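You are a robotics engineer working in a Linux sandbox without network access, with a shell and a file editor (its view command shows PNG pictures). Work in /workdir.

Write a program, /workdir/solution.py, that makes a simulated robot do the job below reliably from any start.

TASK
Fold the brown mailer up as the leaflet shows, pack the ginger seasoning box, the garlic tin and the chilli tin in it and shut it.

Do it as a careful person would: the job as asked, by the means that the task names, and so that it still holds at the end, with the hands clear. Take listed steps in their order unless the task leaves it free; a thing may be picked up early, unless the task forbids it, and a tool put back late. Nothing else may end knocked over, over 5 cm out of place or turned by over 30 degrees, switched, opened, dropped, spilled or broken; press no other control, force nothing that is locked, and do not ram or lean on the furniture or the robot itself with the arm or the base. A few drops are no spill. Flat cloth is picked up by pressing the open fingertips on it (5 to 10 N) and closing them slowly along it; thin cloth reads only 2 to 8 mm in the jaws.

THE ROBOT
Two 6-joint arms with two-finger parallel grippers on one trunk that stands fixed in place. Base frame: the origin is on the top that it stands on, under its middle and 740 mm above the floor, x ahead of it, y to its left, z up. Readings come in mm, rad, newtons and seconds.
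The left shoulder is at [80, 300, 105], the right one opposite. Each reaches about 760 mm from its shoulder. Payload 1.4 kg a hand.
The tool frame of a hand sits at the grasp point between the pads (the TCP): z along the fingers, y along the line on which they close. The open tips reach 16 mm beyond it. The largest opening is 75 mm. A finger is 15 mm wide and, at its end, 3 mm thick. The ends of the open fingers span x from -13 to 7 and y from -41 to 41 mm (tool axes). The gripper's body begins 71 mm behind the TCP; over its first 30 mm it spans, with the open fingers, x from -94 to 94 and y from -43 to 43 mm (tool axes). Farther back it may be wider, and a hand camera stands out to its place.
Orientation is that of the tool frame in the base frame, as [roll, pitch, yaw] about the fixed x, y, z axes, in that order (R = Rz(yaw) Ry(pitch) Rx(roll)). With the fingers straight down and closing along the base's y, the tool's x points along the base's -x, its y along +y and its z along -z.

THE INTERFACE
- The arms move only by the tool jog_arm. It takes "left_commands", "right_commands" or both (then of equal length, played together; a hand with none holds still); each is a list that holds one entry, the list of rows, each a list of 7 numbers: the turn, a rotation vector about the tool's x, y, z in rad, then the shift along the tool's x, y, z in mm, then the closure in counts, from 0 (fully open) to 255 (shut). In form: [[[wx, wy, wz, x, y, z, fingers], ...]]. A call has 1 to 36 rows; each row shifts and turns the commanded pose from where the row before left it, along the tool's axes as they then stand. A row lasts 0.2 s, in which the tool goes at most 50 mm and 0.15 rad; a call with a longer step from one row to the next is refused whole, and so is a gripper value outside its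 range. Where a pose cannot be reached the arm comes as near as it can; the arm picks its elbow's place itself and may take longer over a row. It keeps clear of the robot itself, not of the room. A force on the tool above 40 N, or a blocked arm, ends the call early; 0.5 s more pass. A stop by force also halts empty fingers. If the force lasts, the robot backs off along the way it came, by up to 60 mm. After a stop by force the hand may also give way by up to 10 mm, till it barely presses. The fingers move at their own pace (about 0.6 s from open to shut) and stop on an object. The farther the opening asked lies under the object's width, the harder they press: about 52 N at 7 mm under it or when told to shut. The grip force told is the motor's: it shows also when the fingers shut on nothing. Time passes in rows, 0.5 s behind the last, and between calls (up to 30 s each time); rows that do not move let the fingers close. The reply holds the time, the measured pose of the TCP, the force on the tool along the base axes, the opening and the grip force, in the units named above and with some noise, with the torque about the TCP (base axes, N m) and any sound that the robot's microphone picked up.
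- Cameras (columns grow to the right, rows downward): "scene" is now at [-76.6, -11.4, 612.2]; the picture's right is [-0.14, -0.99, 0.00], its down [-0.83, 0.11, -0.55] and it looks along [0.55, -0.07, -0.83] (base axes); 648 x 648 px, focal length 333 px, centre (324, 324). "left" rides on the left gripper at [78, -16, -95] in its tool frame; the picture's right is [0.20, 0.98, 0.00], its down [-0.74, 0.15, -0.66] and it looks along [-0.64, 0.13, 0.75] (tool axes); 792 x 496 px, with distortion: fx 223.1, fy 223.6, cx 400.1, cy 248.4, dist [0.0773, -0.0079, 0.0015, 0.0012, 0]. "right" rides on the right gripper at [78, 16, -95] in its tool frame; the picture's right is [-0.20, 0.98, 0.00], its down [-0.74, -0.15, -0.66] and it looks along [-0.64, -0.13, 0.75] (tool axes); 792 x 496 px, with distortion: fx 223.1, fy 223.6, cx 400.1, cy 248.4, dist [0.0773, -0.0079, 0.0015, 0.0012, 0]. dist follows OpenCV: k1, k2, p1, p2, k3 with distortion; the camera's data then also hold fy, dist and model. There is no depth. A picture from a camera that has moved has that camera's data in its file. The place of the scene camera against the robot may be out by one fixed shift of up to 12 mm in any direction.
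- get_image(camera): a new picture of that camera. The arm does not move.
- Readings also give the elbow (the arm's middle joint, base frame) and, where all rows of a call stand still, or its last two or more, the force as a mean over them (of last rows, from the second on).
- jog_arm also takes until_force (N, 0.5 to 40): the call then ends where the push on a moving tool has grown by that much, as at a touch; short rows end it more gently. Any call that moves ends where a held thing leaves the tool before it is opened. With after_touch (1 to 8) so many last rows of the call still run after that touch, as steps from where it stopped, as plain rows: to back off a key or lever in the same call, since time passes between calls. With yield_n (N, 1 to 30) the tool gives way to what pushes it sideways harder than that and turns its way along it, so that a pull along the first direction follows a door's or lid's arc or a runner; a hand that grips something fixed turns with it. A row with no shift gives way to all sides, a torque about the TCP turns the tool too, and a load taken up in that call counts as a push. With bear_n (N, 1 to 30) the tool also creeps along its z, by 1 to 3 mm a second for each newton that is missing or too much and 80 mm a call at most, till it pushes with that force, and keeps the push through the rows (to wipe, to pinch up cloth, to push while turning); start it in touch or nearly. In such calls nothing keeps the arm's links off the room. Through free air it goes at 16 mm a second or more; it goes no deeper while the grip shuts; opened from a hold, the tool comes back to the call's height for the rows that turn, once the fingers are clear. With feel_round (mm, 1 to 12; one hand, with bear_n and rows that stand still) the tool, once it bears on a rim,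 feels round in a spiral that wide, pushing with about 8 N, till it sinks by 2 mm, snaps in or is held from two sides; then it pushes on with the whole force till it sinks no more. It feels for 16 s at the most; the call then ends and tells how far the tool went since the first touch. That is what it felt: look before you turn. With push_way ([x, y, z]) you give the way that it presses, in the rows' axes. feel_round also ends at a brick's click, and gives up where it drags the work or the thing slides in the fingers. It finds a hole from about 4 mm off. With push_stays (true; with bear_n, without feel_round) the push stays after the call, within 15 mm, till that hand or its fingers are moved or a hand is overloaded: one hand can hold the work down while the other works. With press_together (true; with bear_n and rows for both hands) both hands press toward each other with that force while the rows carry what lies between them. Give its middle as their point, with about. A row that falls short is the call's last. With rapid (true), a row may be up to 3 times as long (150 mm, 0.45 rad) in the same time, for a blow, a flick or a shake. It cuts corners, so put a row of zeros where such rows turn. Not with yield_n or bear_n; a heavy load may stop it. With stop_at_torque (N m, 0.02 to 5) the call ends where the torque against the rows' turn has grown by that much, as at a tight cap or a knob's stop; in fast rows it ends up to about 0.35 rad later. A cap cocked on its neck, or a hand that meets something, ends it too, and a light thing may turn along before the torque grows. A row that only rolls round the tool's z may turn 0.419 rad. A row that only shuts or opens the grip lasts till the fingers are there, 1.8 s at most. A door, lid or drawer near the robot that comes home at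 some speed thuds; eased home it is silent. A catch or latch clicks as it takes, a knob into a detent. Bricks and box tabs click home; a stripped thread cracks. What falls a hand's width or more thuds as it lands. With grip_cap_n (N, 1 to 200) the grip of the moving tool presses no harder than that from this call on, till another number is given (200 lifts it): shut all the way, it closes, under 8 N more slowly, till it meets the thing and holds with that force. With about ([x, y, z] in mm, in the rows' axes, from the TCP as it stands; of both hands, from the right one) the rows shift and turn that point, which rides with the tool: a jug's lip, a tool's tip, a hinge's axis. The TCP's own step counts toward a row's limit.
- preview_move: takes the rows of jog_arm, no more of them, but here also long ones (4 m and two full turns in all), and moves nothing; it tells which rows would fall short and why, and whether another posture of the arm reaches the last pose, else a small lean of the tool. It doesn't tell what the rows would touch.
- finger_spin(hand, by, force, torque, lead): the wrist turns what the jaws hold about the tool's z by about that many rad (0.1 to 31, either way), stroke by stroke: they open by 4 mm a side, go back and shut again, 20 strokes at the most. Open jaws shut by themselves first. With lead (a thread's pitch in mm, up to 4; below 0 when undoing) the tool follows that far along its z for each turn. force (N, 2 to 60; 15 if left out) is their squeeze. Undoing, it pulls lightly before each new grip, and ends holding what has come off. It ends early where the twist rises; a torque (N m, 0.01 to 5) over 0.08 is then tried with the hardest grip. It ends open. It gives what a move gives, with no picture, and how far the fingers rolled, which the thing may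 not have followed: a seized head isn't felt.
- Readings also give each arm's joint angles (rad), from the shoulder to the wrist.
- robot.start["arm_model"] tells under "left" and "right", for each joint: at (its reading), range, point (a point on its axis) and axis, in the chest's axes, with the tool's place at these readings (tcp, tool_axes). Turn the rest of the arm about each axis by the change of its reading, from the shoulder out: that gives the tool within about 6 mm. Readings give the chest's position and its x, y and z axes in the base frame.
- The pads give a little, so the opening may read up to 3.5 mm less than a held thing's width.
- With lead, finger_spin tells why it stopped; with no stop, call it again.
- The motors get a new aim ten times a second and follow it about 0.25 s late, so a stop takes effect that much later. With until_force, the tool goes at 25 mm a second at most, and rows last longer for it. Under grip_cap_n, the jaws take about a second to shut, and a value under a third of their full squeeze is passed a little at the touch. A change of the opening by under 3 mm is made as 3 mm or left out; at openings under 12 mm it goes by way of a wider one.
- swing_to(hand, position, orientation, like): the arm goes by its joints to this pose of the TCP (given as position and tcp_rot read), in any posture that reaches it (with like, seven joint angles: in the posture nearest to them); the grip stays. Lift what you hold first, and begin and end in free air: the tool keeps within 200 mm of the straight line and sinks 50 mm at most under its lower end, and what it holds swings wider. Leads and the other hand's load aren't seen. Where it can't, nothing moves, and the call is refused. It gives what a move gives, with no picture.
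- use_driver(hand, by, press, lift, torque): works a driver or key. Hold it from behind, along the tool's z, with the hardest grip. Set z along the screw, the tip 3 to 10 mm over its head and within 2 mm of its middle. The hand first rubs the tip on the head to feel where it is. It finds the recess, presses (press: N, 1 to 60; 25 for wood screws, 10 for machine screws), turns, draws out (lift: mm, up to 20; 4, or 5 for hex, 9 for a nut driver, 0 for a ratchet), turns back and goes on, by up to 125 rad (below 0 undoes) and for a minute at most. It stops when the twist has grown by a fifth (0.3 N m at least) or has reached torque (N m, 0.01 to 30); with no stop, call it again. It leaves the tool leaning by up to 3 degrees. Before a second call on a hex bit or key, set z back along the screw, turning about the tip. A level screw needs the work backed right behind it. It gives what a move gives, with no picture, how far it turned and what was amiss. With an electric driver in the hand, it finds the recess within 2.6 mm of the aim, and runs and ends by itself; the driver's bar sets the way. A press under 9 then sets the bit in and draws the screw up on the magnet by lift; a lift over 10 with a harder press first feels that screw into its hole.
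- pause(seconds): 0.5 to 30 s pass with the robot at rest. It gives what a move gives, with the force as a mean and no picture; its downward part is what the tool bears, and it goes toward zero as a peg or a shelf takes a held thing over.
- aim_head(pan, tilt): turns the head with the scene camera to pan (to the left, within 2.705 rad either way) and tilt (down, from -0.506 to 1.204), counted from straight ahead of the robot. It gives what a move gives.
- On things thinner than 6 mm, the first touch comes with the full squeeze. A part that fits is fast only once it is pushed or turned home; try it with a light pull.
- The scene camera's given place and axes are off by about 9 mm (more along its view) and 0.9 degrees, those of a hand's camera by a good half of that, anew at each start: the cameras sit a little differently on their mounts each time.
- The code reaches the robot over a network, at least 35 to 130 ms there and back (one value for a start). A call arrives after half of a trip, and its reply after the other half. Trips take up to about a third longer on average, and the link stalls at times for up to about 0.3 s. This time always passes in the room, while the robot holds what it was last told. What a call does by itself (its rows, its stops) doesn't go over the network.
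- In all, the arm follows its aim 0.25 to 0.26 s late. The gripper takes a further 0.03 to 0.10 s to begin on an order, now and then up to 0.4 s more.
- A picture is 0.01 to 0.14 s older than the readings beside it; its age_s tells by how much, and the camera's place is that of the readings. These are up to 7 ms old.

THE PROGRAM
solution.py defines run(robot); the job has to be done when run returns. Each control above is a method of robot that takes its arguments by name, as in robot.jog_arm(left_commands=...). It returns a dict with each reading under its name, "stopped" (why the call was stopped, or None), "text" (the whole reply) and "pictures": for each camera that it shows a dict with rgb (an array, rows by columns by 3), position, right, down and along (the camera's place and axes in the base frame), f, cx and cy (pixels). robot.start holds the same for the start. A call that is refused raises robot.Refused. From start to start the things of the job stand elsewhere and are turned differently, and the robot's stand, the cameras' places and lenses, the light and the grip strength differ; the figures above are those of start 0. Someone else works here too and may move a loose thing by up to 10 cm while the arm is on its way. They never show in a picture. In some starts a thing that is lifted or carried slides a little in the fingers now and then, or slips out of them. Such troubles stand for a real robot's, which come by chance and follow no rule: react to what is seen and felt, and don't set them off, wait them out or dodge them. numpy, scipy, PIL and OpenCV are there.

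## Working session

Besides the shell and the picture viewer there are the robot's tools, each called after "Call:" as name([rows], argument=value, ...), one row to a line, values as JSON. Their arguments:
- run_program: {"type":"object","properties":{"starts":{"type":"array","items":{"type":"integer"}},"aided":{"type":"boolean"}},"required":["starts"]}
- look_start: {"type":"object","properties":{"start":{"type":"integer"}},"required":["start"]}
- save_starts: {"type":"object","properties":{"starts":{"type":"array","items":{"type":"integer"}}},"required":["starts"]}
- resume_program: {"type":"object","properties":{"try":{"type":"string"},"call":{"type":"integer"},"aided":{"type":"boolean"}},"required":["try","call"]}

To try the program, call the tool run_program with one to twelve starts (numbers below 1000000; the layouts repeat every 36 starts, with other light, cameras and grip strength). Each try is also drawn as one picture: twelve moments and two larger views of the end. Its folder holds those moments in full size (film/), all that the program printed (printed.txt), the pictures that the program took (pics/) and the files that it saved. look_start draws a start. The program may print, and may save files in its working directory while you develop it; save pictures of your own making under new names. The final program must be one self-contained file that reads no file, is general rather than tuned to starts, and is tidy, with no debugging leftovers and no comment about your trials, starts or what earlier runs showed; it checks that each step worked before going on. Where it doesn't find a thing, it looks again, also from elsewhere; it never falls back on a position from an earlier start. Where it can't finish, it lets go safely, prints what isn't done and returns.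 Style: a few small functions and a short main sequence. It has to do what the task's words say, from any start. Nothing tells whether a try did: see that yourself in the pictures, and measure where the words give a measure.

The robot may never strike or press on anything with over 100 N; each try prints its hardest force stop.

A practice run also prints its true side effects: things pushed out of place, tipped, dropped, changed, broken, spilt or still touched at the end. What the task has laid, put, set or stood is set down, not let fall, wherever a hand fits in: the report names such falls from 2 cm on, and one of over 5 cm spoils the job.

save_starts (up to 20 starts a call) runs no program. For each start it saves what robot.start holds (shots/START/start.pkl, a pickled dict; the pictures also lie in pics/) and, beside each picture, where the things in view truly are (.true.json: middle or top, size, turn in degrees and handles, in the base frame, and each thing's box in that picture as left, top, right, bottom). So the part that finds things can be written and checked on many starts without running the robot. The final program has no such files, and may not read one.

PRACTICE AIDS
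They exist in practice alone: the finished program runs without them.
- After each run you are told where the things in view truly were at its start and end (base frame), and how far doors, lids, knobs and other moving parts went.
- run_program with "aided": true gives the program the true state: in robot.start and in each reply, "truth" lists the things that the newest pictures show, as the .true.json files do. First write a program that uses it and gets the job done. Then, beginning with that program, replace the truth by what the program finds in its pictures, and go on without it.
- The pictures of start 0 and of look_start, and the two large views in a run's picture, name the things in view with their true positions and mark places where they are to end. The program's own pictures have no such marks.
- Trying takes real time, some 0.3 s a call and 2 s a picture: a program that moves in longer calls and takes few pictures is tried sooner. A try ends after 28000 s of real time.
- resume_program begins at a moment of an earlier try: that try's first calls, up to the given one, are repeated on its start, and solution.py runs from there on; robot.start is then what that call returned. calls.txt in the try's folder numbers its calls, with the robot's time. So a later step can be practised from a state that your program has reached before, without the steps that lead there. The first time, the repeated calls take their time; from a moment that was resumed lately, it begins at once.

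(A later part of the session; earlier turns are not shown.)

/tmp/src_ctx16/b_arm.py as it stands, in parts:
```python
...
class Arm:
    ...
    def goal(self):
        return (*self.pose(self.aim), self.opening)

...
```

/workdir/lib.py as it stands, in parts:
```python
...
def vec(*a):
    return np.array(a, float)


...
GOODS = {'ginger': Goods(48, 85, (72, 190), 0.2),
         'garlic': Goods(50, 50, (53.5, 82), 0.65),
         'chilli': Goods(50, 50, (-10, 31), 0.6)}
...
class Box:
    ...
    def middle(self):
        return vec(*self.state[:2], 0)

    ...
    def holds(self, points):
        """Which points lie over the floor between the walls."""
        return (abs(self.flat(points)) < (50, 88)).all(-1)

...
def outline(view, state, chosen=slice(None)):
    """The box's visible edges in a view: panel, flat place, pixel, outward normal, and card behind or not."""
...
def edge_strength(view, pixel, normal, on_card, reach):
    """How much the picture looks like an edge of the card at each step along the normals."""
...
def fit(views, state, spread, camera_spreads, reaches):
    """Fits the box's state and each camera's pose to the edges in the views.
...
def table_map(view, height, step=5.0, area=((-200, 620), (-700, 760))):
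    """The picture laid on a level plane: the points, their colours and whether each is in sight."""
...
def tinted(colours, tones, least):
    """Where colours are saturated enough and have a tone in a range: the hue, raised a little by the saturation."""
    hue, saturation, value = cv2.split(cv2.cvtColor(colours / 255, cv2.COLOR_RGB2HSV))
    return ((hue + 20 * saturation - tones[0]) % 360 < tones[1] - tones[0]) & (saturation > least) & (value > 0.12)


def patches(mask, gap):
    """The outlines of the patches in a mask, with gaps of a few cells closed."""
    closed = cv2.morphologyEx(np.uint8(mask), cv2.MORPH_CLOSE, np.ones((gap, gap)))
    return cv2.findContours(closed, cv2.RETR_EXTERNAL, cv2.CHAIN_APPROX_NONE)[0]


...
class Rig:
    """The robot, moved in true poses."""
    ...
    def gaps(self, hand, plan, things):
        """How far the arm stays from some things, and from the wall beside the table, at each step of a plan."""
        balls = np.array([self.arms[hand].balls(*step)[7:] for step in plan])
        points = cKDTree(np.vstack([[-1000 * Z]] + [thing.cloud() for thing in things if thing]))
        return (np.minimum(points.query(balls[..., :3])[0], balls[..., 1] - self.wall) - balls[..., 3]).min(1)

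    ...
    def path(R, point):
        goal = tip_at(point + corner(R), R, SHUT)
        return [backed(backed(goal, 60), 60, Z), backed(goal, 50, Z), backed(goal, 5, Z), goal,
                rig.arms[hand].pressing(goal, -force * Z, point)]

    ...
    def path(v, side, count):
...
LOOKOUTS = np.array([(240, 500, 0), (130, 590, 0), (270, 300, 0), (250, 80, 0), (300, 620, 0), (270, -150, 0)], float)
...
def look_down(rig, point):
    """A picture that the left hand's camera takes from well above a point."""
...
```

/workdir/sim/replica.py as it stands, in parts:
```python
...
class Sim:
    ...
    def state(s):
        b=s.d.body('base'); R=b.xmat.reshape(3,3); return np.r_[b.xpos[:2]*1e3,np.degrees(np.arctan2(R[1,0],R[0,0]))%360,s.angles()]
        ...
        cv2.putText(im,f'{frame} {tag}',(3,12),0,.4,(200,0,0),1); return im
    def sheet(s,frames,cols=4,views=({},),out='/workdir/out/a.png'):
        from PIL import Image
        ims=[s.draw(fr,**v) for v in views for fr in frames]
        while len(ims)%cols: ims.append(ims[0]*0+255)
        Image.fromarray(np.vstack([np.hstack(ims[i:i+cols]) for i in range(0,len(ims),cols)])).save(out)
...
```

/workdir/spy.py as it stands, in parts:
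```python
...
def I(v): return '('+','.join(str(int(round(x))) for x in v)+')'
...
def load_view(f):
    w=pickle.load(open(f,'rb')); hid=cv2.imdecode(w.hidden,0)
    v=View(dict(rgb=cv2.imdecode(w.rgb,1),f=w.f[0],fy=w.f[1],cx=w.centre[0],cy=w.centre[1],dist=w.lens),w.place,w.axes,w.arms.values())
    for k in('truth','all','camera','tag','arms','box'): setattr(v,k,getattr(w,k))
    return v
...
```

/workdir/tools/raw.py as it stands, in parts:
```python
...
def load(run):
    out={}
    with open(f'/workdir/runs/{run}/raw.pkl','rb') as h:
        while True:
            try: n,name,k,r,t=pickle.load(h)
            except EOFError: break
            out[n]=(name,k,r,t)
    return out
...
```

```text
truly, parts that move: brown mailer right front ear turns from 90 (shut) to 0 (open) degrees: -0 at the start, -0 to 148.4 on the way, 89.5 at the end; brown mailer front wall turns from 90 (shut) to 0 (open) degrees: 0 at the start, 0 to 107.1 on the way, 89.4 at the end; brown mailer right outer wall turns from 90 (shut) to 0 (open) degrees: -0 at the start, -0 to 90.4 on the way, 89.6 at the end; brown mailer right wall top turns from 90 (shut) to 0 (open) degrees: 0 at the start, 0 to 99.6 on the way, 90.1 at the end; brown mailer left front ear turns from 90 (shut) to 0 (open) degrees: -0 at the start, -0 to 155.7 on the way, 89.5 at the end; brown mailer right inner wall turns from 90 (shut) to 0 (open) degrees: 0 at the start, 0 to 106.4 on the way, 89.2 at the end; brown mailer right back ear turns from 90 (shut) to 0 (open) degrees: 0 at the start, -18.6 to 144.5 on the way, 89.5 at the end; brown mailer left outer wall turns from 90 (shut) to 0 (open) degrees: -0 at the start, -0 to 90.4 on the way, 89.6 at the end
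#373 Trouble at pack ginger - the ginger is not in the hand
#446 Trouble at pack garlic - provoked
#518 Trouble at pack chilli - provoked
#559 Trouble at pack chilli - the chilli is not to be seen
#613 Trouble at pack chilli - the chilli is not to be seen
#653 Trouble at pack chilli - the chilli is not to be seen
#693 Trouble at pack chilli - the chilli is not to be seen
FAILED pack_chilli 693 pack chilli and what comes after it

start 149: the program ran to its end; ended at 1000 s after 640 calls; force stops 1, the hardest at 40 N; side effects: kit garlic was dropped, not set down; garlic tin was let fall 6 cm into its place; picture: runs/054_start149/film.png
truly, at the start (base frame, mm): brown mailer middle [221.0, 176.0, 2.0], turned 84.0 degrees; ginger seasoning box middle [227.0, 582.0, 17.0], turned 109.0 degrees; brown mailer inside top [217.0, 177.0, 3.0], turned 84.0 degrees; garlic tin middle [142.0, 552.0, 17.0], turned 109.0 degrees; chilli tin middle [58.0, 522.0, 17.0], turned 109.0 degrees; brown mailer right front ear middle [321.0, 286.0, 2.0], turned to -0.0 degrees (shut 90.0, open 0.0); brown mailer front wall middle [308.0, 166.0, 2.0], turned to 0.0 degrees (shut 90.0, open 0.0); brown mailer right outer wall middle [236.0, 305.0, 2.0], turned to -0.0 degrees (shut 90.0, open 0.0); brown mailer right wall top middle [240.0, 340.0, 2.0], turned to 0.0 degrees (shut 90.0, open 0.0); brown mailer right inner wall middle [243.0, 374.0, 2.0], turned to 0.0 degrees (shut 90.0, open 0.0); brown mailer right back ear middle [149.0, 305.0, 2.0], turned to 0.0 degrees (shut 90.0, open 0.0); brown mailer left front ear middle [294.0, 47.0, 2.0], turned to -0.0 degrees (shut 90.0, open 0.0); brown mailer back wall middle [134.0, 186.0, 2.0], turned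 to -0.0 degrees (shut 90.0, open 0.0); brown mailer left outer wall middle [207.0, 47.0, 2.0], turned to -0.0 degrees (shut 90.0, open 0.0); brown mailer right lid wing middle [60.0, 305.0, 2.0], turned to 0.0 degrees (shut 90.0, open 0.0); brown mailer left inner wall middle [199.0, -22.0, 2.0], turned to 0.0 degrees (shut 90.0, open 0.0)
truly, at the end (base frame, mm): brown mailer left wall top middle [262.0, 125.0, 65.0], turned to 90.0 degrees (shut 90.0, open 0.0); brown mailer right wall top middle [265.0, -66.0, 65.0], turned to 89.0 degrees (shut 90.0, open 0.0); brown mailer left outer wall middle [262.0, 128.0, 33.0], turned to 89.6 degrees (shut 90.0, open 0.0); brown mailer left inner wall middle [262.0, 121.0, 34.0], turned to 89.4 degrees (shut 90.0, open 0.0); brown mailer left lid wing middle [263.0, 116.0, 39.0], turned to 92.2 degrees (shut 90.0, open 0.0); brown mailer right outer wall middle [265.0, -69.0, 33.0], turned to 89.6 degrees (shut 90.0, open 0.0); brown mailer right inner wall middle [265.0, -62.0, 34.0], turned to 90.4 degrees (shut 90.0, open 0.0); brown mailer right lid wing middle [266.0, -56.0, 39.0], turned to 92.1 degrees (shut 90.0, open 0.0); brown mailer lid middle [264.0, 30.0, 62.0], turned to 91.2 degrees (shut 90.0, open 0.0); brown mailer front wall middle [207.0, 29.0, 33.0], turned to 89.2 degrees (shut 90.0, open 0.0); brown mailer tuck flap middle [210.0, 29.0, 32.0], turned to 88.4 degrees (shut 90.0, open 0.0); brown mailer back wall middle [319.0, 31.0, 33.0], turned to 91.2 degrees (shut 90.0, open 0.0); white prep board middle [143.0, 552.0, 4.0], turned 109.0 degrees; mailer leaflet middle [-193.0, 190.0, 133.0], turned 92.0 degrees
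truly, parts that move: brown mailer right front ear turns from 90 (shut) to 0 (open) degrees: -0 at the start, -0 to 149.7 on the way, 89.5 at the end; brown mailer front wall turns from 90 (shut) to 0 (open) degrees: 0 at the start, 0 to 106.7 on the way, 89.2 at the end; brown mailer right outer wall turns from 90 (shut) to 0 (open) degrees: -0 at the start, -0 to 90.4 on the way, 89.6 at the end; brown mailer right wall top turns from 90 (shut) to 0 (open) degrees: 0 at the start, -0.2 to 98.6 on the way, 89 at the end; brown mailer right inner wall turns from 90 (shut) to 0 (open) degrees: 0 at the start, -0.1 to 112.1 on the way, 90.4 at the end; brown mailer right back ear turns from 90 (shut) to 0 (open) degrees: 0 at the start, -22.1 to 143.5 on the way, 89.5 at the end; brown mailer left front ear turns from 90 (shut) to 0 (open) degrees: -0 at the start, -0 to 154.4 on the way, 89.5 at the end; brown mailer back wall turns from 90 (shut) to 0 (open) degrees: -0 at the start, -0.1 to 153.2 on the way, 91.2 at the end
#432 Trouble at pack garlic - the garlic is not in the hand
#464 Trouble at pack garlic - provoked
DONE 1000

start 151: the program ran to its end; ended at 667 s after 453 calls; force stops 0; side effects: none; picture: runs/054_start151/film.png
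truly, at the start (base frame, mm): brown mailer middle [241.0, 238.0, 2.0], turned 100.0 degrees; ginger seasoning box middle [335.0, 596.0, 17.0], turned 103.0 degrees; brown mailer inside top [237.0, 237.0, 3.0], turned 100.0 degrees; garlic tin middle [248.0, 576.0, 17.0], turned 103.0 degrees; chilli tin middle [160.0, 555.0, 17.0], turned 103.0 degrees; brown mailer front wall middle [328.0, 253.0, 2.0], turned to 0.0 degrees (shut 90.0, open 0.0); brown mailer right front ear middle [306.0, 371.0, 2.0], turned to -0.0 degrees (shut 90.0, open 0.0); brown mailer left front ear middle [348.0, 135.0, 2.0], turned to -0.0 degrees (shut 90.0, open 0.0); brown mailer right outer wall middle [219.0, 366.0, 2.0], turned to -0.0 degrees (shut 90.0, open 0.0); brown mailer left outer wall middle [264.0, 110.0, 2.0], turned to -0.0 degrees (shut 90.0, open 0.0); brown mailer right inner wall middle [206.0, 434.0, 2.0], turned to 0.0 degrees (shut 90.0, open 0.0); brown mailer back wall middle [154.0, 222.0, 2.0], turned to -0.0 degrees (shut 90.0, open 0.0); brown mailer left wall top middle [270.0, 75.0, 2.0], turned to 0.0 degrees (shut 90.0, open 0.0); brown mailer left inner wall middle [276.0, 42.0, 2.0], turned to 0.0 degrees (shut 90.0, open 0.0); brown mailer left back ear middle [177.0, 104.0, 2.0], turned to 0.0 degrees (shut 90.0, open 0.0); white prep board middle [248.0, 576.0, 4.0], turned 103.0 degrees
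truly, at the end (base frame, mm): brown mailer middle [140.0, -156.0, 2.0], turned -70.0 degrees; ginger seasoning box middle [141.0, -146.0, 12.0], turned 16.0 degrees; brown mailer inside top [144.0, -155.0, 3.0], turned -70.0 degrees; garlic tin middle [248.0, 576.0, 17.0], turned 103.0 degrees; chilli tin middle [160.0, 555.0, 17.0], turned 103.0 degrees; brown mailer right lid wing middle [230.0, -241.0, 120.0], turned to 1.5 degrees (shut 90.0, open 0.0); brown mailer tuck flap middle [197.0, -136.0, 202.0], turned to 1.4 degrees (shut 90.0, open 0.0); brown mailer lid middle [194.0, -137.0, 119.0], turned to -3.4 degrees (shut 90.0, open 0.0); brown mailer right wall top middle [172.0, -246.0, 65.0], turned to 89.6 degrees (shut 90.0, open 0.0); brown mailer right outer wall middle [173.0, -249.0, 33.0], turned to 89.6 degrees (shut 90.0, open 0.0); brown mailer right inner wall middle [171.0, -242.0, 34.0], turned to 89.8 degrees (shut 90.0, open 0.0); brown mailer right front ear middle [142.0, -256.0, 32.0], turned to 89.5 degrees (shut 90.0, open 0.0); brown mailer back wall middle [193.0, -137.0, 33.0], turned to 91.2 degrees (shut 90.0, open 0.0); brown mailer left lid wing middle [160.0, -32.0, 120.0], turned to -5.8 degrees (shut 90.0, open 0.0); brown mailer front wall middle [87.0, -175.0, 33.0], turned to 89.7 degrees (shut 90.0, open 0.0); brown mailer left wall top middle [108.0, -66.0, 65.0], turned to 88.2 degrees (shut 90.0, open 0.0)
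truly, parts that move: brown mailer front wall turns from 90 (shut) to 0 (open) degrees: 0 at the start, 0 to 106.7 on the way, 89.7 at the end; brown mailer right front ear turns from 90 (shut) to 0 (open) degrees: -0 at the start, -0 to 153 on the way, 89.5 at the end; brown mailer left front ear turns from 90 (shut) to 0 (open) degrees: -0 at the start, -0 to 148.1 on the way, 89.5 at the end; brown mailer right outer wall turns from 90 (shut) to 0 (open) degrees: -0 at the start, -0 to 90.4 on the way, 89.6 at the end; brown mailer left outer wall turns from 90 (shut) to 0 (open) degrees: -0 at the start, -0 to 90.4 on the way, 89.6 at the end; brown mailer right inner wall turns from 90 (shut) to 0 (open) degrees: 0 at the start, 0 to 107.7 on the way, 89.8 at the end; brown mailer back wall turns from 90 (shut) to 0 (open) degrees: -0 at the start, -0.1 to 150.4 on the way, 91.2 at the end; brown mailer left wall top turns from 90 (shut) to 0 (open) degrees: 0 at the start, -0.1 to 98.1 on the way, 88.2 at the end
#406 Trouble at pack ginger - the ginger is not to be seen
#415 Trouble at pack ginger - the mailer does not look as it should
#424 Trouble at pack ginger - the mailer does not look as it should
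#435 Trouble at pack ginger - the mailer does not look as it should
#446 Trouble at pack ginger - the mailer does not look as it should
FAILED pack_ginger 446 pack ginger and what comes after it

start 153: the program ran to its end; ended at 693 s after 475 calls; force stops 0; side effects: kit garlic was dropped, not set down; garlic tin was let fall 7 cm into its place; picture: runs/054_start153/film.png
truly, at the start (base frame, mm): brown mailer middle [256.0, 171.0, 2.0], turned 82.0 degrees; ginger seasoning box middle [244.0, 585.0, 17.0], turned 114.0 degrees; brown mailer inside top [252.0, 172.0, 3.0], turned 82.0 degrees; garlic tin middle [162.0, 548.0, 17.0], turned 114.0 degrees; chilli tin middle [80.0, 511.0, 17.0], turned 114.0 degrees; brown mailer right front ear middle [358.0, 278.0, 2.0], turned to -0.0 degrees (shut 90.0, open 0.0); brown mailer right outer wall middle [274.0, 300.0, 2.0], turned to -0.0 degrees (shut 90.0, open 0.0); brown mailer right wall top middle [278.0, 334.0, 2.0], turned to 0.0 degrees (shut 90.0, open 0.0); brown mailer right inner wall middle [283.0, 368.0, 2.0], turned to 0.0 degrees (shut 90.0, open 0.0); brown mailer front wall middle [343.0, 159.0, 2.0], turned to 0.0 degrees (shut 90.0, open 0.0); brown mailer right back ear middle [186.0, 302.0, 2.0], turned to 0.0 degrees (shut 90.0, open 0.0); brown mailer back wall middle [169.0, 183.0, 2.0], turned to -0.0 degrees (shut 90.0, open 0.0); brown mailer left front ear middle [326.0, 41.0, 2.0], turned to -0.0 degrees (shut 90.0, open 0.0); brown mailer left outer wall middle [239.0, 42.0, 2.0], turned to -0.0 degrees (shut 90.0, open 0.0); brown mailer right lid wing middle [98.0, 304.0, 2.0], turned to 0.0 degrees (shut 90.0, open 0.0); brown mailer left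 inner wall middle [229.0, -26.0, 2.0], turned to 0.0 degrees (shut 90.0, open 0.0)
truly, at the end (base frame, mm): brown mailer middle [150.0, -157.0, 2.0], turned -53.0 degrees; ginger seasoning box middle [145.0, -151.0, 12.0], turned 35.0 degrees; brown mailer inside top [154.0, -154.0, 3.0], turned -53.0 degrees; garlic tin middle [191.0, -205.0, 12.0], turned 86.0 degrees; brown mailer right lid wing middle [263.0, -210.0, 120.0], turned to 0.1 degrees (shut 90.0, open 0.0); brown mailer tuck flap middle [200.0, -119.0, 202.0], turned to 1.5 degrees (shut 90.0, open 0.0); brown mailer right wall top middle [208.0, -233.0, 65.0], turned to 89.8 degrees (shut 90.0, open 0.0); brown mailer lid middle [197.0, -122.0, 119.0], turned to -4.3 degrees (shut 90.0, open 0.0); brown mailer right outer wall middle [210.0, -235.0, 33.0], turned to 89.6 degrees (shut 90.0, open 0.0); brown mailer right inner wall middle [206.0, -230.0, 34.0], turned to 89.6 degrees (shut 90.0, open 0.0); brown mailer back wall middle [195.0, -123.0, 33.0], turned to 91.2 degrees (shut 90.0, open 0.0); brown mailer front wall middle [105.0, -191.0, 33.0], turned to 89.5 degrees (shut 90.0, open 0.0); brown mailer left lid wing middle [132.0, -33.0, 120.0], turned to -5.2 degrees (shut 90.0, open 0.0); brown mailer left wall top middle [93.0, -81.0, 65.0], turned to 88.7 degrees (shut 90.0, open 0.0); brown mailer left outer wall middle [91.0, -78.0, 33.0], turned to 89.6 degrees (shut 90.0, open 0.0); white prep board middle [162.0, 548.0, 4.0], turned 114.0 degrees
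truly, parts that move: brown mailer right front ear turns from 90 (shut) to 0 (open) degrees: -0 at the start, -0 to 153.5 on the way, 89.5 at the end; brown mailer right outer wall turns from 90 (shut) to 0 (open) degrees: -0 at the start, -0.1 to 90.4 on the way, 89.6 at the end; brown mailer right wall top turns from 90 (shut) to 0 (open) degrees: 0 at the start, -0.1 to 99.4 on the way, 89.8 at the end; brown mailer right inner wall turns from 90 (shut) to 0 (open) degrees: 0 at the start, 0 to 110.1 on the way, 89.6 at the end; brown mailer front wall turns from 90 (shut) to 0 (open) degrees: 0 at the start, 0 to 106.6 on the way, 89.5 at the end; brown mailer right back ear turns from 90 (shut) to 0 (open) degrees: 0 at the start, -14.9 to 140 on the way, 89.5 at the end; brown mailer back wall turns from 90 (shut) to 0 (open) degrees: -0 at the start, -0.1 to 149.4 on the way, 91.2 at the end; brown mailer left front ear turns from 90 (shut) to 0 (open) degrees: -0 at the start, -0 to 155 on the way, 89.5 at the end
#398 Trouble at pack garlic - provoked
#437 Trouble at pack garlic - the garlic is not to be seen
#446 Trouble at pack garlic - the mailer does not look as it should
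#457 Trouble at pack garlic - the mailer does not look as it should
#468 Trouble at pack garlic - the mailer does not look as it should
FAILED pack_garlic 468 pack garlic and what comes after it

start 154: the program ran to its end; ended at 784 s after 546 calls; force stops 3, the hardest at 40 N; side effects: none; picture: runs/054_start154/film.png
truly, at the start (base frame, mm): brown mailer middle [214.0, 167.0, 2.0], turned 116.0 degrees; ginger seasoning box middle [246.0, 532.0, 17.0], turned 107.0 degrees; brown mailer inside top [211.0, 165.0, 3.0], turned 116.0 degrees; garlic tin middle [160.0, 507.0, 17.0], turned 107.0 degrees; chilli tin middle [74.0, 481.0, 17.0], turned 107.0 degrees; brown mailer front wall middle [293.0, 205.0, 2.0], turned to 0.0 degrees (shut 90.0, open 0.0); brown mailer right front ear middle [240.0, 312.0, 2.0], turned to -0.0 degrees (shut 90.0, open 0.0); brown mailer left front ear middle [344.0, 96.0, 2.0], turned to -0.0 degrees (shut 90.0, open 0.0); brown mailer right outer wall middle [158.0, 284.0, 2.0], turned to -0.0 degrees (shut 90.0, open 0.0); brown mailer left outer wall middle [271.0, 50.0, 2.0], turned to -0.0 degrees (shut 90.0, open 0.0); brown mailer left wall top middle [286.0, 18.0, 2.0], turned to 0.0 degrees (shut 90.0, open 0.0); brown mailer left inner wall middle [301.0, -13.0, 2.0], turned to 0.0 degrees (shut 90.0, open 0.0); brown mailer back wall middle [135.0, 128.0, 2.0], turned to -0.0 degrees (shut 90.0, open 0.0); white prep board middle [160.0, 507.0, 4.0], turned 107.0 degrees; brown mailer right back ear middle [84.0, 237.0, 2.0], turned to 0.0 degrees (shut 90.0, open 0.0); brown mailer left back ear middle [189.0, 21.0, 2.0], turned to 0.0 degrees (shut 90.0, open 0.0)
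truly, at the end (base frame, mm): brown mailer middle [148.0, -128.0, 2.0], turned -60.0 degrees; ginger seasoning box middle [284.0, 121.0, 24.0], turned 0.0 degrees; brown mailer inside top [151.0, -126.0, 3.0], turned -60.0 degrees; garlic tin middle [160.0, 507.0, 17.0], turned 107.0 degrees; brown mailer right lid wing middle [253.0, -195.0, 120.0], turned to 0.2 degrees (shut 90.0, open 0.0); brown mailer tuck flap middle [202.0, -97.0, 202.0], turned to 0.6 degrees (shut 90.0, open 0.0); brown mailer right wall top middle [195.0, -211.0, 65.0], turned to 90.5 degrees (shut 90.0, open 0.0); brown mailer lid middle [198.0, -99.0, 119.0], turned to -4.4 degrees (shut 90.0, open 0.0); brown mailer right outer wall middle [197.0, -213.0, 33.0], turned to 89.6 degrees (shut 90.0, open 0.0); brown mailer right inner wall middle [193.0, -207.0, 34.0], turned to 88.9 degrees (shut 90.0, open 0.0); brown mailer back wall middle [196.0, -100.0, 33.0], turned to 91.1 degrees (shut 90.0, open 0.0); brown mailer front wall middle [99.0, -156.0, 33.0], turned to 90.2 degrees (shut 90.0, open 0.0); brown mailer left lid wing middle [146.0, -2.0, 120.0], turned to -5.4 degrees (shut 90.0, open 0.0); white prep board middle [160.0, 507.0, 4.0], turned 107.0 degrees; brown mailer left wall top middle [100.0, -45.0, 65.0], turned to 89.8 degrees (shut 90.0, open 0.0); brown mailer left outer wall middle [99.0, -42.0, 33.0], turned to 89.6 degrees (shut 90.0, open 0.0)
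truly, parts that move: brown mailer front wall turns from 90 (shut) to 0 (open) degrees: 0 at the start, 0 to 124.1 on the way, 90.2 at the end; brown mailer right front ear turns from 90 (shut) to 0 (open) degrees: -0 at the start, -0 to 154.9 on the way, 89.5 at the end; brown mailer left front ear turns from 90 (shut) to 0 (open) degrees: -0 at the start, -0 to 155.1 on the way, 89.5 at the end; brown mailer right outer wall turns from 90 (shut) to 0 (open) degrees: -0 at the start, -0 to 90.4 on the way, 89.6 at the end; brown mailer left outer wall turns from 90 (shut) to 0 (open) degrees: -0 at the start, -0 to 90.4 on the way, 89.6 at the end; brown mailer left wall top turns from 90 (shut) to 0 (open) degrees: 0 at the start, -0.1 to 98.7 on the way, 89.8 at the end; brown mailer left inner wall turns from 90 (shut) to 0 (open) degrees: 0 at the start, -0.1 to 110.8 on the way, 89.6 at the end; brown mailer back wall turns from 90 (shut) to 0 (open) degrees: -0 at the start, -0.3 to 149 on the way, 91.1 at the end
#383 Trouble at pack ginger - provoked
#422 Trouble at pack ginger - the ginger is not to be seen
#462 Trouble at pack ginger - the ginger is not to be seen
#501 Trouble at pack ginger - the ginger is not to be seen
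#539 Trouble at pack ginger - the ginger is not to be seen
FAILED pack_ginger 539 pack ginger and what comes after it
```

```bash
cd /workdir; cat tools/l.sh; echo; grep -n "MARK pack_ginger" -A45 runs/054_start151/log.txt | sed -E 's/ fr[=?].*//' | cut -c1-190
```

```text
#!/bin/bash
# l.sh RUN_START [from-pattern] [to-pattern] : compact log
f=$(ls -d /workdir/runs/0${1%_*}_start${1#*_} 2>/dev/null || ls -d /workdir/runs/${1%_*}_start${1#*_})/log.txt
grep -v TEXT $f | sed -n "/${2:-.}/,/${3:-NEVER}/p" | sed -E 's/ (fe|be|ou|to|in)[+-][=?](8[6-9]|9[0-3])//g; s/ (fr|ba)[=?](89|90|91)//g' | cut -c1-${W:-190}

165:#331 t=554 MARK pack_ginger | T(282,8,2)180
166-#332 release_front L(229,55,130) e(1,-4,0) F(-2,1,-2) g40  | T(283,7,2)180
167-#336 t=560 LOOK s25 0.82 d(2,1,0) fr:90/90 | T(283,7,2)180
168-#337 FIND find_packed ginger None gi(335,596,17)103 ga(248,576,17)103 ch(160,555,17)103 B(248,576,4)103
169-#341 FIND find_goods ginger ('(333,604,8)', 101) gi(335,596,17)103 ga(248,576,17)103 ch(160,555,17)103 B(248,576,4)103
170-#344 pick L(335,599,86) e(1,-1,1) F(-2,-2,0) g75  | T(283,7,2)180
171-#345 FIND find_goods ginger ('(335,604,8)', 103) gi(335,596,17)103 ga(248,576,17)103 ch(160,555,17)103 B(248,576,4)103
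172-#348 pick L(338,600,86) e(2,0,0) F(-1,-1,0) g75  | T(283,7,2)180
173-#349 pick L(337,600,41) e(2,0,0) F(0,0,1) g75  | T(283,7,2)180
174-#350 pick L(336,600,39) e(1,0,-2) F(1,1,1) g75  | T(283,7,2)180
175-#351 pick L(335,599,40) e(-1,0,-2) F(2,1,1) g75  | T(283,7,2)180
176-#352 pick L(337,602,42) e(1,2,0) F(1,0,0) g75  | T(283,7,2)180
177-#353 FIND find_goods ginger None gi(335,596,17)103 ga(248,576,17)103 ch(160,555,17)103 B(248,576,4)103
178-#354 pick L(335,601,20) e(-1,1,4) F(-1,-1,1) g75  | T(283,7,2)180
179-#355 pick L(336,601,15) e(0,1,0) F(-2,-2,-1) g75  | T(283,7,2)180
180-#356 pick L(336,600,14) e(0,0,-1) F(1,1,2) g47  | T(283,7,2)180
181-#357 pick L(337,602,44) e(1,2,1) F(0,0,-2) g47  | T(283,7,2)180
182-#357 t=581 RESULT pick None gi(337,598,45)103 ga(248,576,17)103 ch(160,555,17)103 B(248,576,4)103 | T(283,7,2)180
183-#358 t=581 LOOK s25 0.86 d(2,1,0)  | T(283,7,2)180
184-#360 put L(279,183,45) e(-2,0,-1) F(2,-1,1) g47  | T(283,7,2)180
185-#361 put L(279,8,86) e(-2,0,-3) F(-1,2,0) g47  | T(283,7,2)180
186-#362 put L(279,9,62) e(-2,1,-3) F(1,0,1) g47  | T(283,7,2)180
187-#363 put L(282,6,64) e(1,-2,-1) F(-1,1,-1) g47  | T(283,7,2)180
188-#364 put L(282,6,65) e(1,-2,-1) F(2,-2,1) g47  | T(283,7,2)180
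189-#365 put L(281,8,65) e(0,0,-1) F(0,-3,0) g47  | T(283,7,2)180
190-#366 put L(280,9,17) e(-1,1,2) F(-1,2,-1) g47  | T(283,7,2)180
191-#367 put L(281,9,15) e(1,1,0) F(0,1,1) g47  | T(283,7,2)180
192-#368 put L(282,8,11) e(1,0,0) F(0,0,0) g47  | T(283,7,2)180
193-#369 put L(281,8,10) e(0,1,-1) F(2,-1,0) g55  | T(283,7,2)180
194-#370 put L(283,6,96) e(3,-2,1) F(0,0,-1) g55  | T(283,7,2)180
195-#370 t=600 RESULT put None gi(284,10,12)0 ga(248,576,17)103 ch(160,555,17)103 B(248,576,4)103 | T(283,7,2)180
196-#376 t=604 LOOK s25 0.81 d(2,1,0)  | T(283,7,2)180
197-#377 FIND find_packed ginger None gi(284,10,12)0 ga(248,576,17)103 ch(160,555,17)103 B(248,576,4)103
198-#381 FIND find_goods ginger None gi(284,10,12)0 ga(248,576,17)103 ch(160,555,17)103 B(248,576,4)103
199-#382 FIND find_goods ginger None gi(284,10,12)0 ga(248,576,17)103 ch(160,555,17)103 B(248,576,4)103
200-#386 FIND find_goods ginger None gi(284,10,12)0 ga(248,576,17)103 ch(160,555,17)103 B(248,576,4)103
201-#390 FIND find_goods ginger None gi(284,10,12)0 ga(248,576,17)103 ch(160,555,17)103 B(248,576,4)103
202-#394 FIND find_goods ginger None gi(284,10,12)0 ga(248,576,17)103 ch(160,555,17)103 B(248,576,4)103
203-#398 FIND find_goods ginger None gi(284,10,12)0 ga(248,576,17)103 ch(160,555,17)103 B(248,576,4)103
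204-#402 FIND find_goods ginger None gi(284,10,12)0 ga(248,576,17)103 ch(160,555,17)103 B(248,576,4)103
205-#406 FIND find_goods ginger None gi(156,-160,12)14 ga(248,576,17)103 ch(160,555,17)103 B(248,576,4)103
206-#406 t=630 PRINT Trouble at pack ginger - the ginger is not to be seen | T(155,-170,2)197
207-#408 withdraw L(222,-48,219) e(1,-3,-1) F(-1,2,-2) g75  | T(152,-172,2)198
208-#411 free_hands L(309,299,286) e(-2,-1,-3) F(1,0,2) g75 R(309,-301,288) e(-3,-1,-1) F(0,0,-1) g74  | T(140,-156,2)200
209-#412 t=636 LOOK s25 0.20 d(117,135,-31) fr:90/90 tu:-5/1 | T(140,-156,2)200
210-#413 t=636 LOOK s120 0.26 d(103,49,3) fr:90/90 tu:-5/1 | T(140,-156,2)200
```

```bash
cd /workdir; for s in 108 146 147 153 154; do echo == $s; grep -h "find_packed\|PROVOKED\|RESULT slide\|RESULT put" runs/054_start$s/log.txt | sed -E 's/ fr[=?].*//; s/ B\(.*\| / /; s/ B\(.*//' | cut -c1-150 | awk '{k=$0; sub(/^#[0-9]+/,"",k); if(k!=p) print; p=k}' | head -18; done
```

```text
== 108
#429 FIND find_packed ginger None gi(390,301,17)103 ga(302,281,17)103 ch(214,260,17)103
#462 t=706 RESULT put None gi(287,-43,12)-178 ga(302,281,17)103 ch(214,260,17)103 T(287,-44,2)181
#472 FIND find_packed ginger ('(294,-42,0)', 181) gi(287,-43,12)-178 ga(302,281,17)103 ch(214,260,17)103
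#473 FIND find_packed garlic None gi(287,-43,12)-178 ga(302,281,17)103 ch(214,260,17)103
#507 t=750 RESULT put None gi(287,-43,12)-178 ga(290,-93,12)18 ch(214,260,17)103 T(287,-44,2)181
#516 FIND find_packed garlic ('(287,-93,0)', 181) gi(287,-43,12)-178 ga(290,-93,12)18 ch(214,260,17)103
#517 FIND find_packed chilli None gi(287,-43,12)-178 ga(290,-93,12)18 ch(214,260,17)103
#552 t=794 RESULT put None gi(287,-42,12)-178 ga(290,-92,12)18 ch(285,9,12)-12 T(287,-43,2)181
#558 FIND find_packed chilli ('(284,10,0)', 181) gi(287,-42,12)-178 ga(290,-92,12)18 ch(285,9,12)-12
== 146
#353 FIND find_packed ginger None gi(297,602,17)100 ga(208,587,17)100 ch(120,571,17)100
#378 t=620 PROVOKED ginger gi(278,57,12)3 ga(208,587,17)100 ch(120,571,17)100 T(287,2,2)183
#385 FIND find_packed ginger None gi(278,57,12)3 ga(208,587,17)100 ch(120,571,17)100
#425 FIND find_packed ginger None gi(266,10,12)-2 ga(208,587,17)100 ch(120,571,17)100
== 147
#350 FIND find_packed ginger None gi(1,601,17)-100 ga(89,585,17)-100 ch(178,569,17)-100
#380 FIND find_packed ginger None gi(313,410,9)-147 ga(89,585,17)-100 ch(178,569,17)-100
#412 t=630 RESULT put None gi(289,-4,12)-178 ga(89,585,17)-100 ch(178,569,17)-100 T(285,-5,2)181
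#419 FIND find_packed ginger ('(295,-5,0)', 181) gi(289,-4,12)-178 ga(89,585,17)-100 ch(178,569,17)-100
#420 FIND find_packed garlic None gi(289,-4,12)-178 ga(89,585,17)-100 ch(178,569,17)-100
#446 t=665 PROVOKED garlic gi(290,-4,12)-179 ga(309,214,9)112 ch(178,569,17)-100 T(285,-5,2)181
#458 FIND find_packed garlic None gi(290,-4,12)-179 ga(309,214,9)112 ch(178,569,17)-100
#487 t=709 RESULT put None gi(290,-4,12)-179 ga(288,-56,12)42 ch(178,569,17)-100 T(285,-5,2)181
#493 FIND find_packed garlic ('(289,-56,0)', 181) gi(290,-4,12)-179 ga(288,-56,12)42 ch(178,569,17)-100
#494 FIND find_packed chilli None gi(290,-4,12)-179 ga(288,-56,12)42 ch(178,569,17)-100
#518 t=743 PROVOKED chilli gi(289,-4,12)-179 ga(287,-56,12)42 ch(254,-64,23)107t35 T(284,-5,2)180
#528 FIND find_packed chilli None gi(289,-4,12)-179 ga(287,-56,12)42 ch(254,-64,23)107t35
#568 FIND find_packed chilli ('(267,-69,0)', 179) gi(289,-8,12)-180 ga(287,-59,12)42 ch(253,-67,23)107t33
#575 t=805 RESULT slide None gi(296,69,12)179 ga(298,20,12)39 ch(251,-60,28)78t90 T(286,3,2)179
#582 FIND find_packed chilli None gi(296,69,12)179 ga(298,20,12)39 ch(251,-60,28)78t90
#622 FIND find_packed chilli None gi(297,32,12)172 ga(293,-19,12)32 ch(242,-73,28)69t90
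== 153
#341 FIND find_packed ginger None gi(244,585,17)114 ga(162,548,17)114 ch(80,511,17)114
#367 t=597 RESULT put None gi(276,0,12)1 ga(162,548,17)114 ch(80,511,17)114 T(279,-1,2)181
#374 FIND find_packed ginger ('(290,-3,0)', 181) gi(276,0,12)1 ga(162,548,17)114 ch(80,511,17)114
#375 FIND find_packed garlic None gi(276,0,12)1 ga(162,548,17)114 ch(80,511,17)114
#398 t=630 PROVOKED garlic gi(276,0,12)1 ga(281,-70,28)30t125 ch(80,511,17)114 T(279,-1,2)181
#407 FIND find_packed garlic None gi(276,0,12)1 ga(281,-70,28)30t125 ch(80,511,17)114
== 154
#361 FIND find_packed ginger None gi(246,532,17)107 ga(160,507,17)107 ch(74,481,17)107
#383 t=627 PROVOKED ginger gi(284,121,24)0t90 ga(160,507,17)107 ch(74,481,17)107 T(287,1,2)181
#390 FIND find_packed ginger None gi(284,121,24)0t90 ga(160,507,17)107 ch(74,481,17)107
```

```bash
cd /workdir; cat > /tmp/fp.py <<'EOF'
import sys; sys.path.insert(0,'/workdir')
from spy import *
ims=[]
for run,n,name in (('151',377,'ginger'),('146',385,'ginger'),('153',374,'ginger'),('153',407,'garlic'),('147',528,'chilli')):
    v=load_view(f'runs/054_start{run}/v/{n:04d}.pkl'); box=v.box
    points, colours, seen = table_map(v, 18, 2.0, box.middle[:2, None] + (-120, 120))
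    g=GOODS[name]; t=tinted(colours, g.tones + vec(-1.5, 0), g.saturation)
    m=t&seen&box.holds(points)
    print(run,[round(cv2.moments(p)['m00']*4/g.width/g.length,2) for p in patches(m,5)],seen[box.holds(points)].mean())
    a=np.uint8(colours)*seen[...,None]; b=np.uint8(np.dstack([m,t,box.holds(points)])*255)
    ims.append(cv2.resize(np.vstack([a[::-1,::-1],b[::-1,::-1]]),None,fx=2,fy=2))
cv2.imwrite('out/a.png',np.hstack(ims)[...,::-1])
EOF
python3 /tmp/fp.py
```

```text
151 [0.26] 1.0
146 [0.0, 0.33] 1.0
153 [0.65] 1.0
153 [0.0, 0.0, 0.0, 0.0, 0.0, 0.0, 0.0, 0.0, 0.0] 1.0
147 [0.33] 1.0
```

View /workdir/out/a.png

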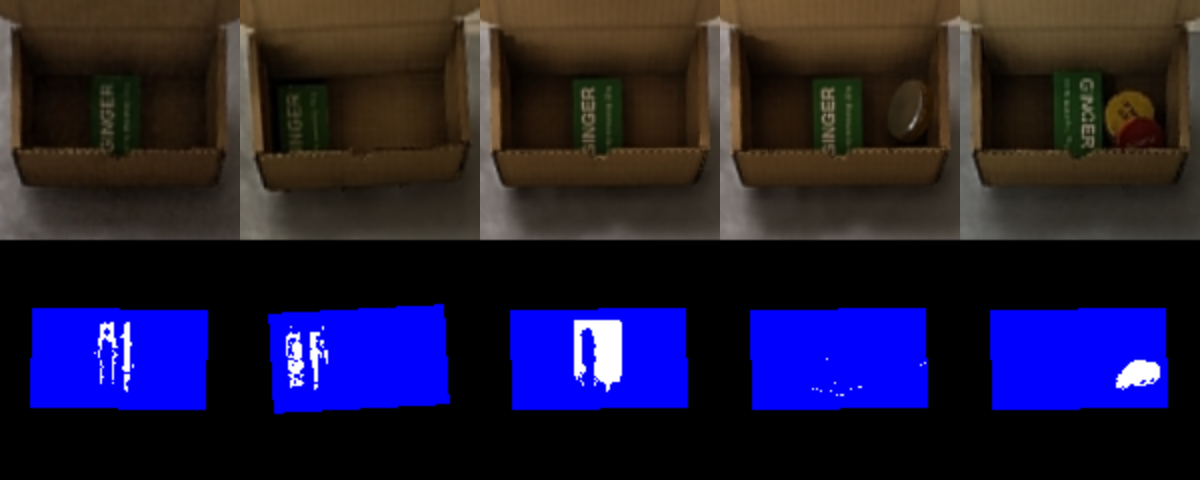

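```bash
cd /workdir; grep -n "def balls" -A14 src/b_arm.py; cat > /tmp/sw.py <<'EOF'
import sys; sys.path.insert(0,'/workdir')
from spy import *
d,n,truth=pickle.load(open('runs/054_start151/mark_pack_ginger.pkl','rb')); rig=Rig.__new__(Rig); rig.__dict__.update(d)
v=load_view('runs/054_start151/v/0402.pkl'); rig.arms=v.arms; rig.box=v.box
Rig.allows=lambda *a:True
def play(s,plans,**k):
    for h,p in plans.items(): print('plan gaps',s.gaps(h,p,(s.box,s.board)).round())
    for h,p in plans.items(): s.arms[h].aim=p[-1][0]
Rig.play=play; Rig.view=lambda *a:0
r=Rig.route
def route(s,hand,goal,floor,detour):
    p,g=r(s,hand,goal,floor,detour); print(I(detour),round(g),end='; '); return p,g
Rig.route=route
print(I(rig.arms['left'].goal[0])); look_down(rig,LOOKOUTS[-1]); print(I(rig.arms['left'].goal[0]),rig.arms['left'].goal[1])
EOF
python3 /tmp/sw.py
```

```text
128:    def balls(self, q, opening):
129-        """Spheres (x, y, z, radius) that hold the arm and its hand."""
130-        shoulder, elbow, pitch, wrist = fk(self.hand, q)[2]
131-        p, R = self.pose(q)
132-        chain = [shoulder * vec(1, 1, 0), shoulder, elbow, pitch, wrist, p + R @ vec(-44, 0, -110)]
133-        links = [(*(a + (b - a) * s), 44) for a, b in zip(chain, chain[1:]) for s in np.linspace(0, 1, 7)]
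134-        hand = np.vstack([(FINGER_BALLS + vec(0, opening / 2, 0, 0)) * (1, s, 1, 1) for s in (1, -1)]
135-                         + [BODY_BALLS * (1, -SIDE[self.hand], 1, 1)])
136-        return np.vstack([links, np.column_stack([p + hand[:, :3] @ R.T, hand[:, 3]])])
137-
138-
(270,579,189)
(0,0,0) -33; (0,0,50) -127; (0,50,0) -36; (0,50,50) -123; (60,0,20) -39; (-40,40,0) -34; (0,0,100) -100; (0,100,0) -117; (0,90,90) -100; (50,50,50) -128; (-40,90,40) -106; (100,0,60) -124; (30,-60,50) -125; plan gaps [146. 144. 144. 147. 157. 167. 169. 171. 152. 128. 106.  85.  66.  50.  24.   5. -13.  -8.  -7. -11.  -9.  11.  35.  63.]
(229,-61,170) [[-0.4  0.9  0.2]
 [ 0.8  0.4 -0.5]
 [-0.5 -0.  -0.9]]
```

```bash
cd /workdir; W=175 tools/l.sh 54_108 'MARK fold_flaps_right' '#646' | grep -v "withdraw\|free_hands" | cut -c1-170 | head -48
```

```text
#558 t=797 MARK fold_flaps_right | T(287,-43,2)181 li=-6 wi-=-5
#561 grip_front L(226,11,134) e(-3,2,-1) F(1,-1,0) g40  | T(287,-43,2)181 li=-6 wi-=-5
#562 grip_front L(227,9,41) e(-1,1,1) F(0,0,1) g40  | T(287,-43,2)181 li=-6 wi-=-5
#563 grip_front L(228,9,41) e(-1,0,1) F(-1,1,2) g2  | T(285,-44,2)181 li=-6 wi-=-5
#564 hold_front L(224,91,42) e(2,-5,2) F(1,-2,4) g2  | T(280,35,5)180 t2 li=-6 wi-=-5
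#565 hold_front L(222,92,39) e(8,-18,10) F(1,-3,10) g2  | T(279,35,4)179 t1 li=-6 wi-=-5
#566 t=808 LOOK s25 0.59 d(0,-2,0)  | T(279,35,4)179 t1 li=-6 wi-=-5
#567 t=808 LOOK s120 0.62 d(0,-2,0)  | T(279,35,3)179 t1 li=-6 wi-=-5
#568 t=808 LOOK s120 0.60 d(0,-2,0)  | T(279,35,3)179 t1 li=-6 wi-=-5
#569 t=808 LOOK s25 0.70 d(1,-2,0) fr:89/89 ba:90/89 li:34/-6 | T(279,35,3)179 t1 li=-6 wi-=-5
#569 t=808 PRINT Trying the tuck again: the right arm finds no way to reach the place | T(279,35,3)179 t1 li=-6 wi-=-5
#574 t=812 LOOK s25 0.70 d(1,-2,0) li:36/-6 tu:29/-1 | T(279,35,3)179 t1 li=-6 wi-=-5
#576 t=812 LOOK s120 0.70 d(0,-2,0) li:34/-6 tu:24/-1 | T(279,35,3)179 t1 li=-6 wi-=-5
#578 t=812 LOOK s120 0.68 d(0,-1,0) li:35/-6 tu:23/-1 | T(279,35,3)179 t1 li=-6 wi-=-5
#580 t=812 LOOK s25 0.74 d(0,-1,0) fr:89/89 ba:90/89 li:-10/-6 tu:51/-1 | T(279,35,3)179 t1 li=-6 wi-=-5
#580 t=812 PRINT Trying the tuck again: the right arm finds no way to reach the place | T(279,35,3)179 t1 li=-6 wi-=-5
#585 t=820 LOOK s25 0.67 d(0,-2,0) li:37/-6 tu:23/-1 | T(280,36,3)179 t1 li=-6 wi-=-5
#587 t=820 LOOK s120 0.67 d(0,-2,0) li:38/-6 tu:22/-1 | T(280,36,3)179 t1 li=-6 wi-=-5
#589 t=820 LOOK s120 0.66 d(0,-2,0) li:38/-6 tu:22/-1 | T(280,36,3)179 t1 li=-6 wi-=-5
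#591 t=820 LOOK s25 0.75 d(0,-2,0) fr:89/89 ba:90/89 li:-8/-6 tu:5/-1 | T(280,36,3)179 t1 li=-6 wi-=-5
#591 t=820 PRINT Trying the tuck again: the right arm finds no way to reach the place | T(280,36,3)179 t1 li=-6 wi-=-5
#596 t=829 LOOK s25 0.68 d(-1,-2,0) li:39/-6 tu:18/-1 | T(280,36,3)179 t1 li=-6 wi-=-5
#598 t=829 LOOK s120 0.67 d(-1,-2,0) li:38/-6 tu:21/-1 | T(280,36,2)179 t1 li=-6 wi-=-5
#600 t=829 LOOK s120 0.68 d(0,-2,0) li:39/-6 tu:17/-1 | T(280,36,2)179 t1 li=-6 wi-=-5
#602 t=829 LOOK s25 0.74 d(0,-1,0) fr:89/89 ba:90/89 li:-8/-6 tu:0/-1 | T(280,36,2)179 t1 li=-6 wi-=-5
#602 t=829 PRINT Trouble at fold_flaps right - the tuck will not fold | T(280,36,2)179 t1 li=-6 wi-=-5
#609 t=843 LOOK s25 0.59 d(-1,-1,-1) fr:89/89 li:39/-6 tu:18/-1 | T(279,38,2)179 li=-6 wi-=-5
#610 t=843 LOOK s120 0.58 d(-1,-1,-1) fr:89/89 li:39/-6 tu:18/-1 | T(279,38,2)179 li=-6 wi-=-5
#611 t=843 LOOK s120 0.62 d(-1,-1,-1) fr:89/89 li:39/-6 tu:18/-1 | T(279,38,2)179 li=-6 wi-=-5
#612 t=843 LOOK s25 0.71 d(-1,-1,-1) fr:89/89 ba:90/89 li:36/-6 tu:18/-1 | T(279,38,2)179 li=-6 wi-=-5
#615 grip_front L(218,102,121) e(-4,11,-13) F(0,0,2) g40  | T(279,38,2)179 li=-6 wi-=-5
#616 grip_front L(215,109,29) e(-7,18,-11) F(0,0,1) g40  | T(276,42,2)177 li=-6 wi-=-5
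#617 grip_front L(218,100,33) e(-4,9,-7) F(1,2,-1) g40  | T(276,42,2)177 li=-6 wi-=-5
#618 grip_front L(219,97,37) e(-3,6,-3) F(0,1,-1) g40  | T(276,42,2)177 li=-6 wi-=-5
#619 grip_front L(218,96,38) e(-5,5,-2) F(3,0,1) g40  | T(276,42,2)177 li=-6 wi-=-5
#620 grip_front L(218,95,38) e(-4,5,-2) F(1,0,1) g2  | T(274,42,2)178 li=-5 wi-=-5
#621 hold_front L(213,103,40) e(-7,5,0) F(1,-2,0) g2  | T(270,51,2)180 t1 li=-5 wi-=-5
#622 hold_front L(212,105,37) e(-1,-6,8) F(0,-1,15) g2  | T(270,52,2)181 li=-5 wi-=-5
#623 t=860 LOOK s25 0.70 d(0,-3,-1) li:38/-5 tu:19/-1 | T(270,52,2)181 li=-5 wi-=-5
#623 t=860 PRINT Trying the tuck again: the right arm finds no way to reach the place | T(270,52,2)181 li=-5 wi-=-5
#630 t=866 LOOK s25 0.73 d(0,-2,0) li:40/-5 tu:14/-1 | T(270,52,2)181 li=-5 wi-=-5
#630 t=866 PRINT Trying the tuck again: the right arm finds no way to reach the place | T(270,52,2)181 li=-5 wi-=-5
#635 t=868 LOOK s25 0.68 d(0,-2,0) li:44/-5 tu:4/-1 wi+:6/0 | T(270,52,2)181 li=-5 wi-=-5
#637 t=868 LOOK s120 0.65 d(0,-2,0) li:39/-5 tu:17/-1 | T(270,52,2)181 li=-5 wi-=-5
#639 t=868 LOOK s120 0.65 d(0,-2,0) li:39/-5 tu:17/-1 | T(270,52,2)181 li=-5 wi-=-5
#641 t=868 LOOK s25 0.73 d(0,-2,0) fr:89/90 ba:90/90 li:41/-5 tu:13/-1 | T(270,52,2)181 li=-5 wi-=-5
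#641 t=868 PRINT Trying the tuck again: the right arm finds no way to reach the place | T(270,52,2)181 li=-5 wi-=-5
#646 t=877 LOOK s25 0.71 d(0,-2,0) li:48/-5 tu:-10/-1 wi+:9/0 | T(270,52,2)181 li=-5 wi-=-5
```

```bash
cd /workdir; cat > /tmp/vw.py <<'EOF'
import sys; sys.path.insert(0,'/workdir')
from spy import *
ims=[]
for run,n in (('054_start108',566),('054_start108',837)):
    import glob
    f=[x for x in sorted(glob.glob(f'runs/{run}/v/*.pkl')) if int(x[-8:-4])>=n][0]
    v=load_view(f); T=v.truth.copy(); print(f,v.camera,T[:3],v.box.state[:3])
    st,sh,_=fit([v],T,np.r_[15,15,5,np.zeros(16)],[(.3,.05)],(6,4,3))
    panel, flat, pixel, normal, on_card = outline(v, st)
    s=edge_strength(v,pixel,normal,on_card,1)[1].max(1)
    c=np.int32(pixel.mean(0)); x0,y0=c[0]-110,max(c[1]-110,0)
    a=cv2.resize(v.rgb[y0:y0+200,x0:x0+220],None,fx=2.5,fy=2.5,interpolation=cv2.INTER_CUBIC)
    b=cv2.resize(np.uint8(np.clip(v.brown*160+40,0,255))[y0:y0+200,x0:x0+220],None,fx=2.5,fy=2.5); b=np.dstack([b]*3).copy()
    for p,k in zip(pixel,s): cv2.circle(b,tuple(np.int32((p-(x0,y0)+.5)*2.5).tolist()),1,(0,255,0) if k>.12 else (255,0,0),-1)
    ims.append(np.hstack([a,b]))
cv2.imwrite('out/a.png',ims[0][...,::-1])
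EOF
python3 /tmp/vw.py
```

```text
runs/054_start108/v/0566.pkl scene [ 279.   35. -181.] [278.  45. 180.]
runs/054_start108/v/0838.pkl scene [ 253.   -2. -163.] [253.8  -9.3 190.5]
```

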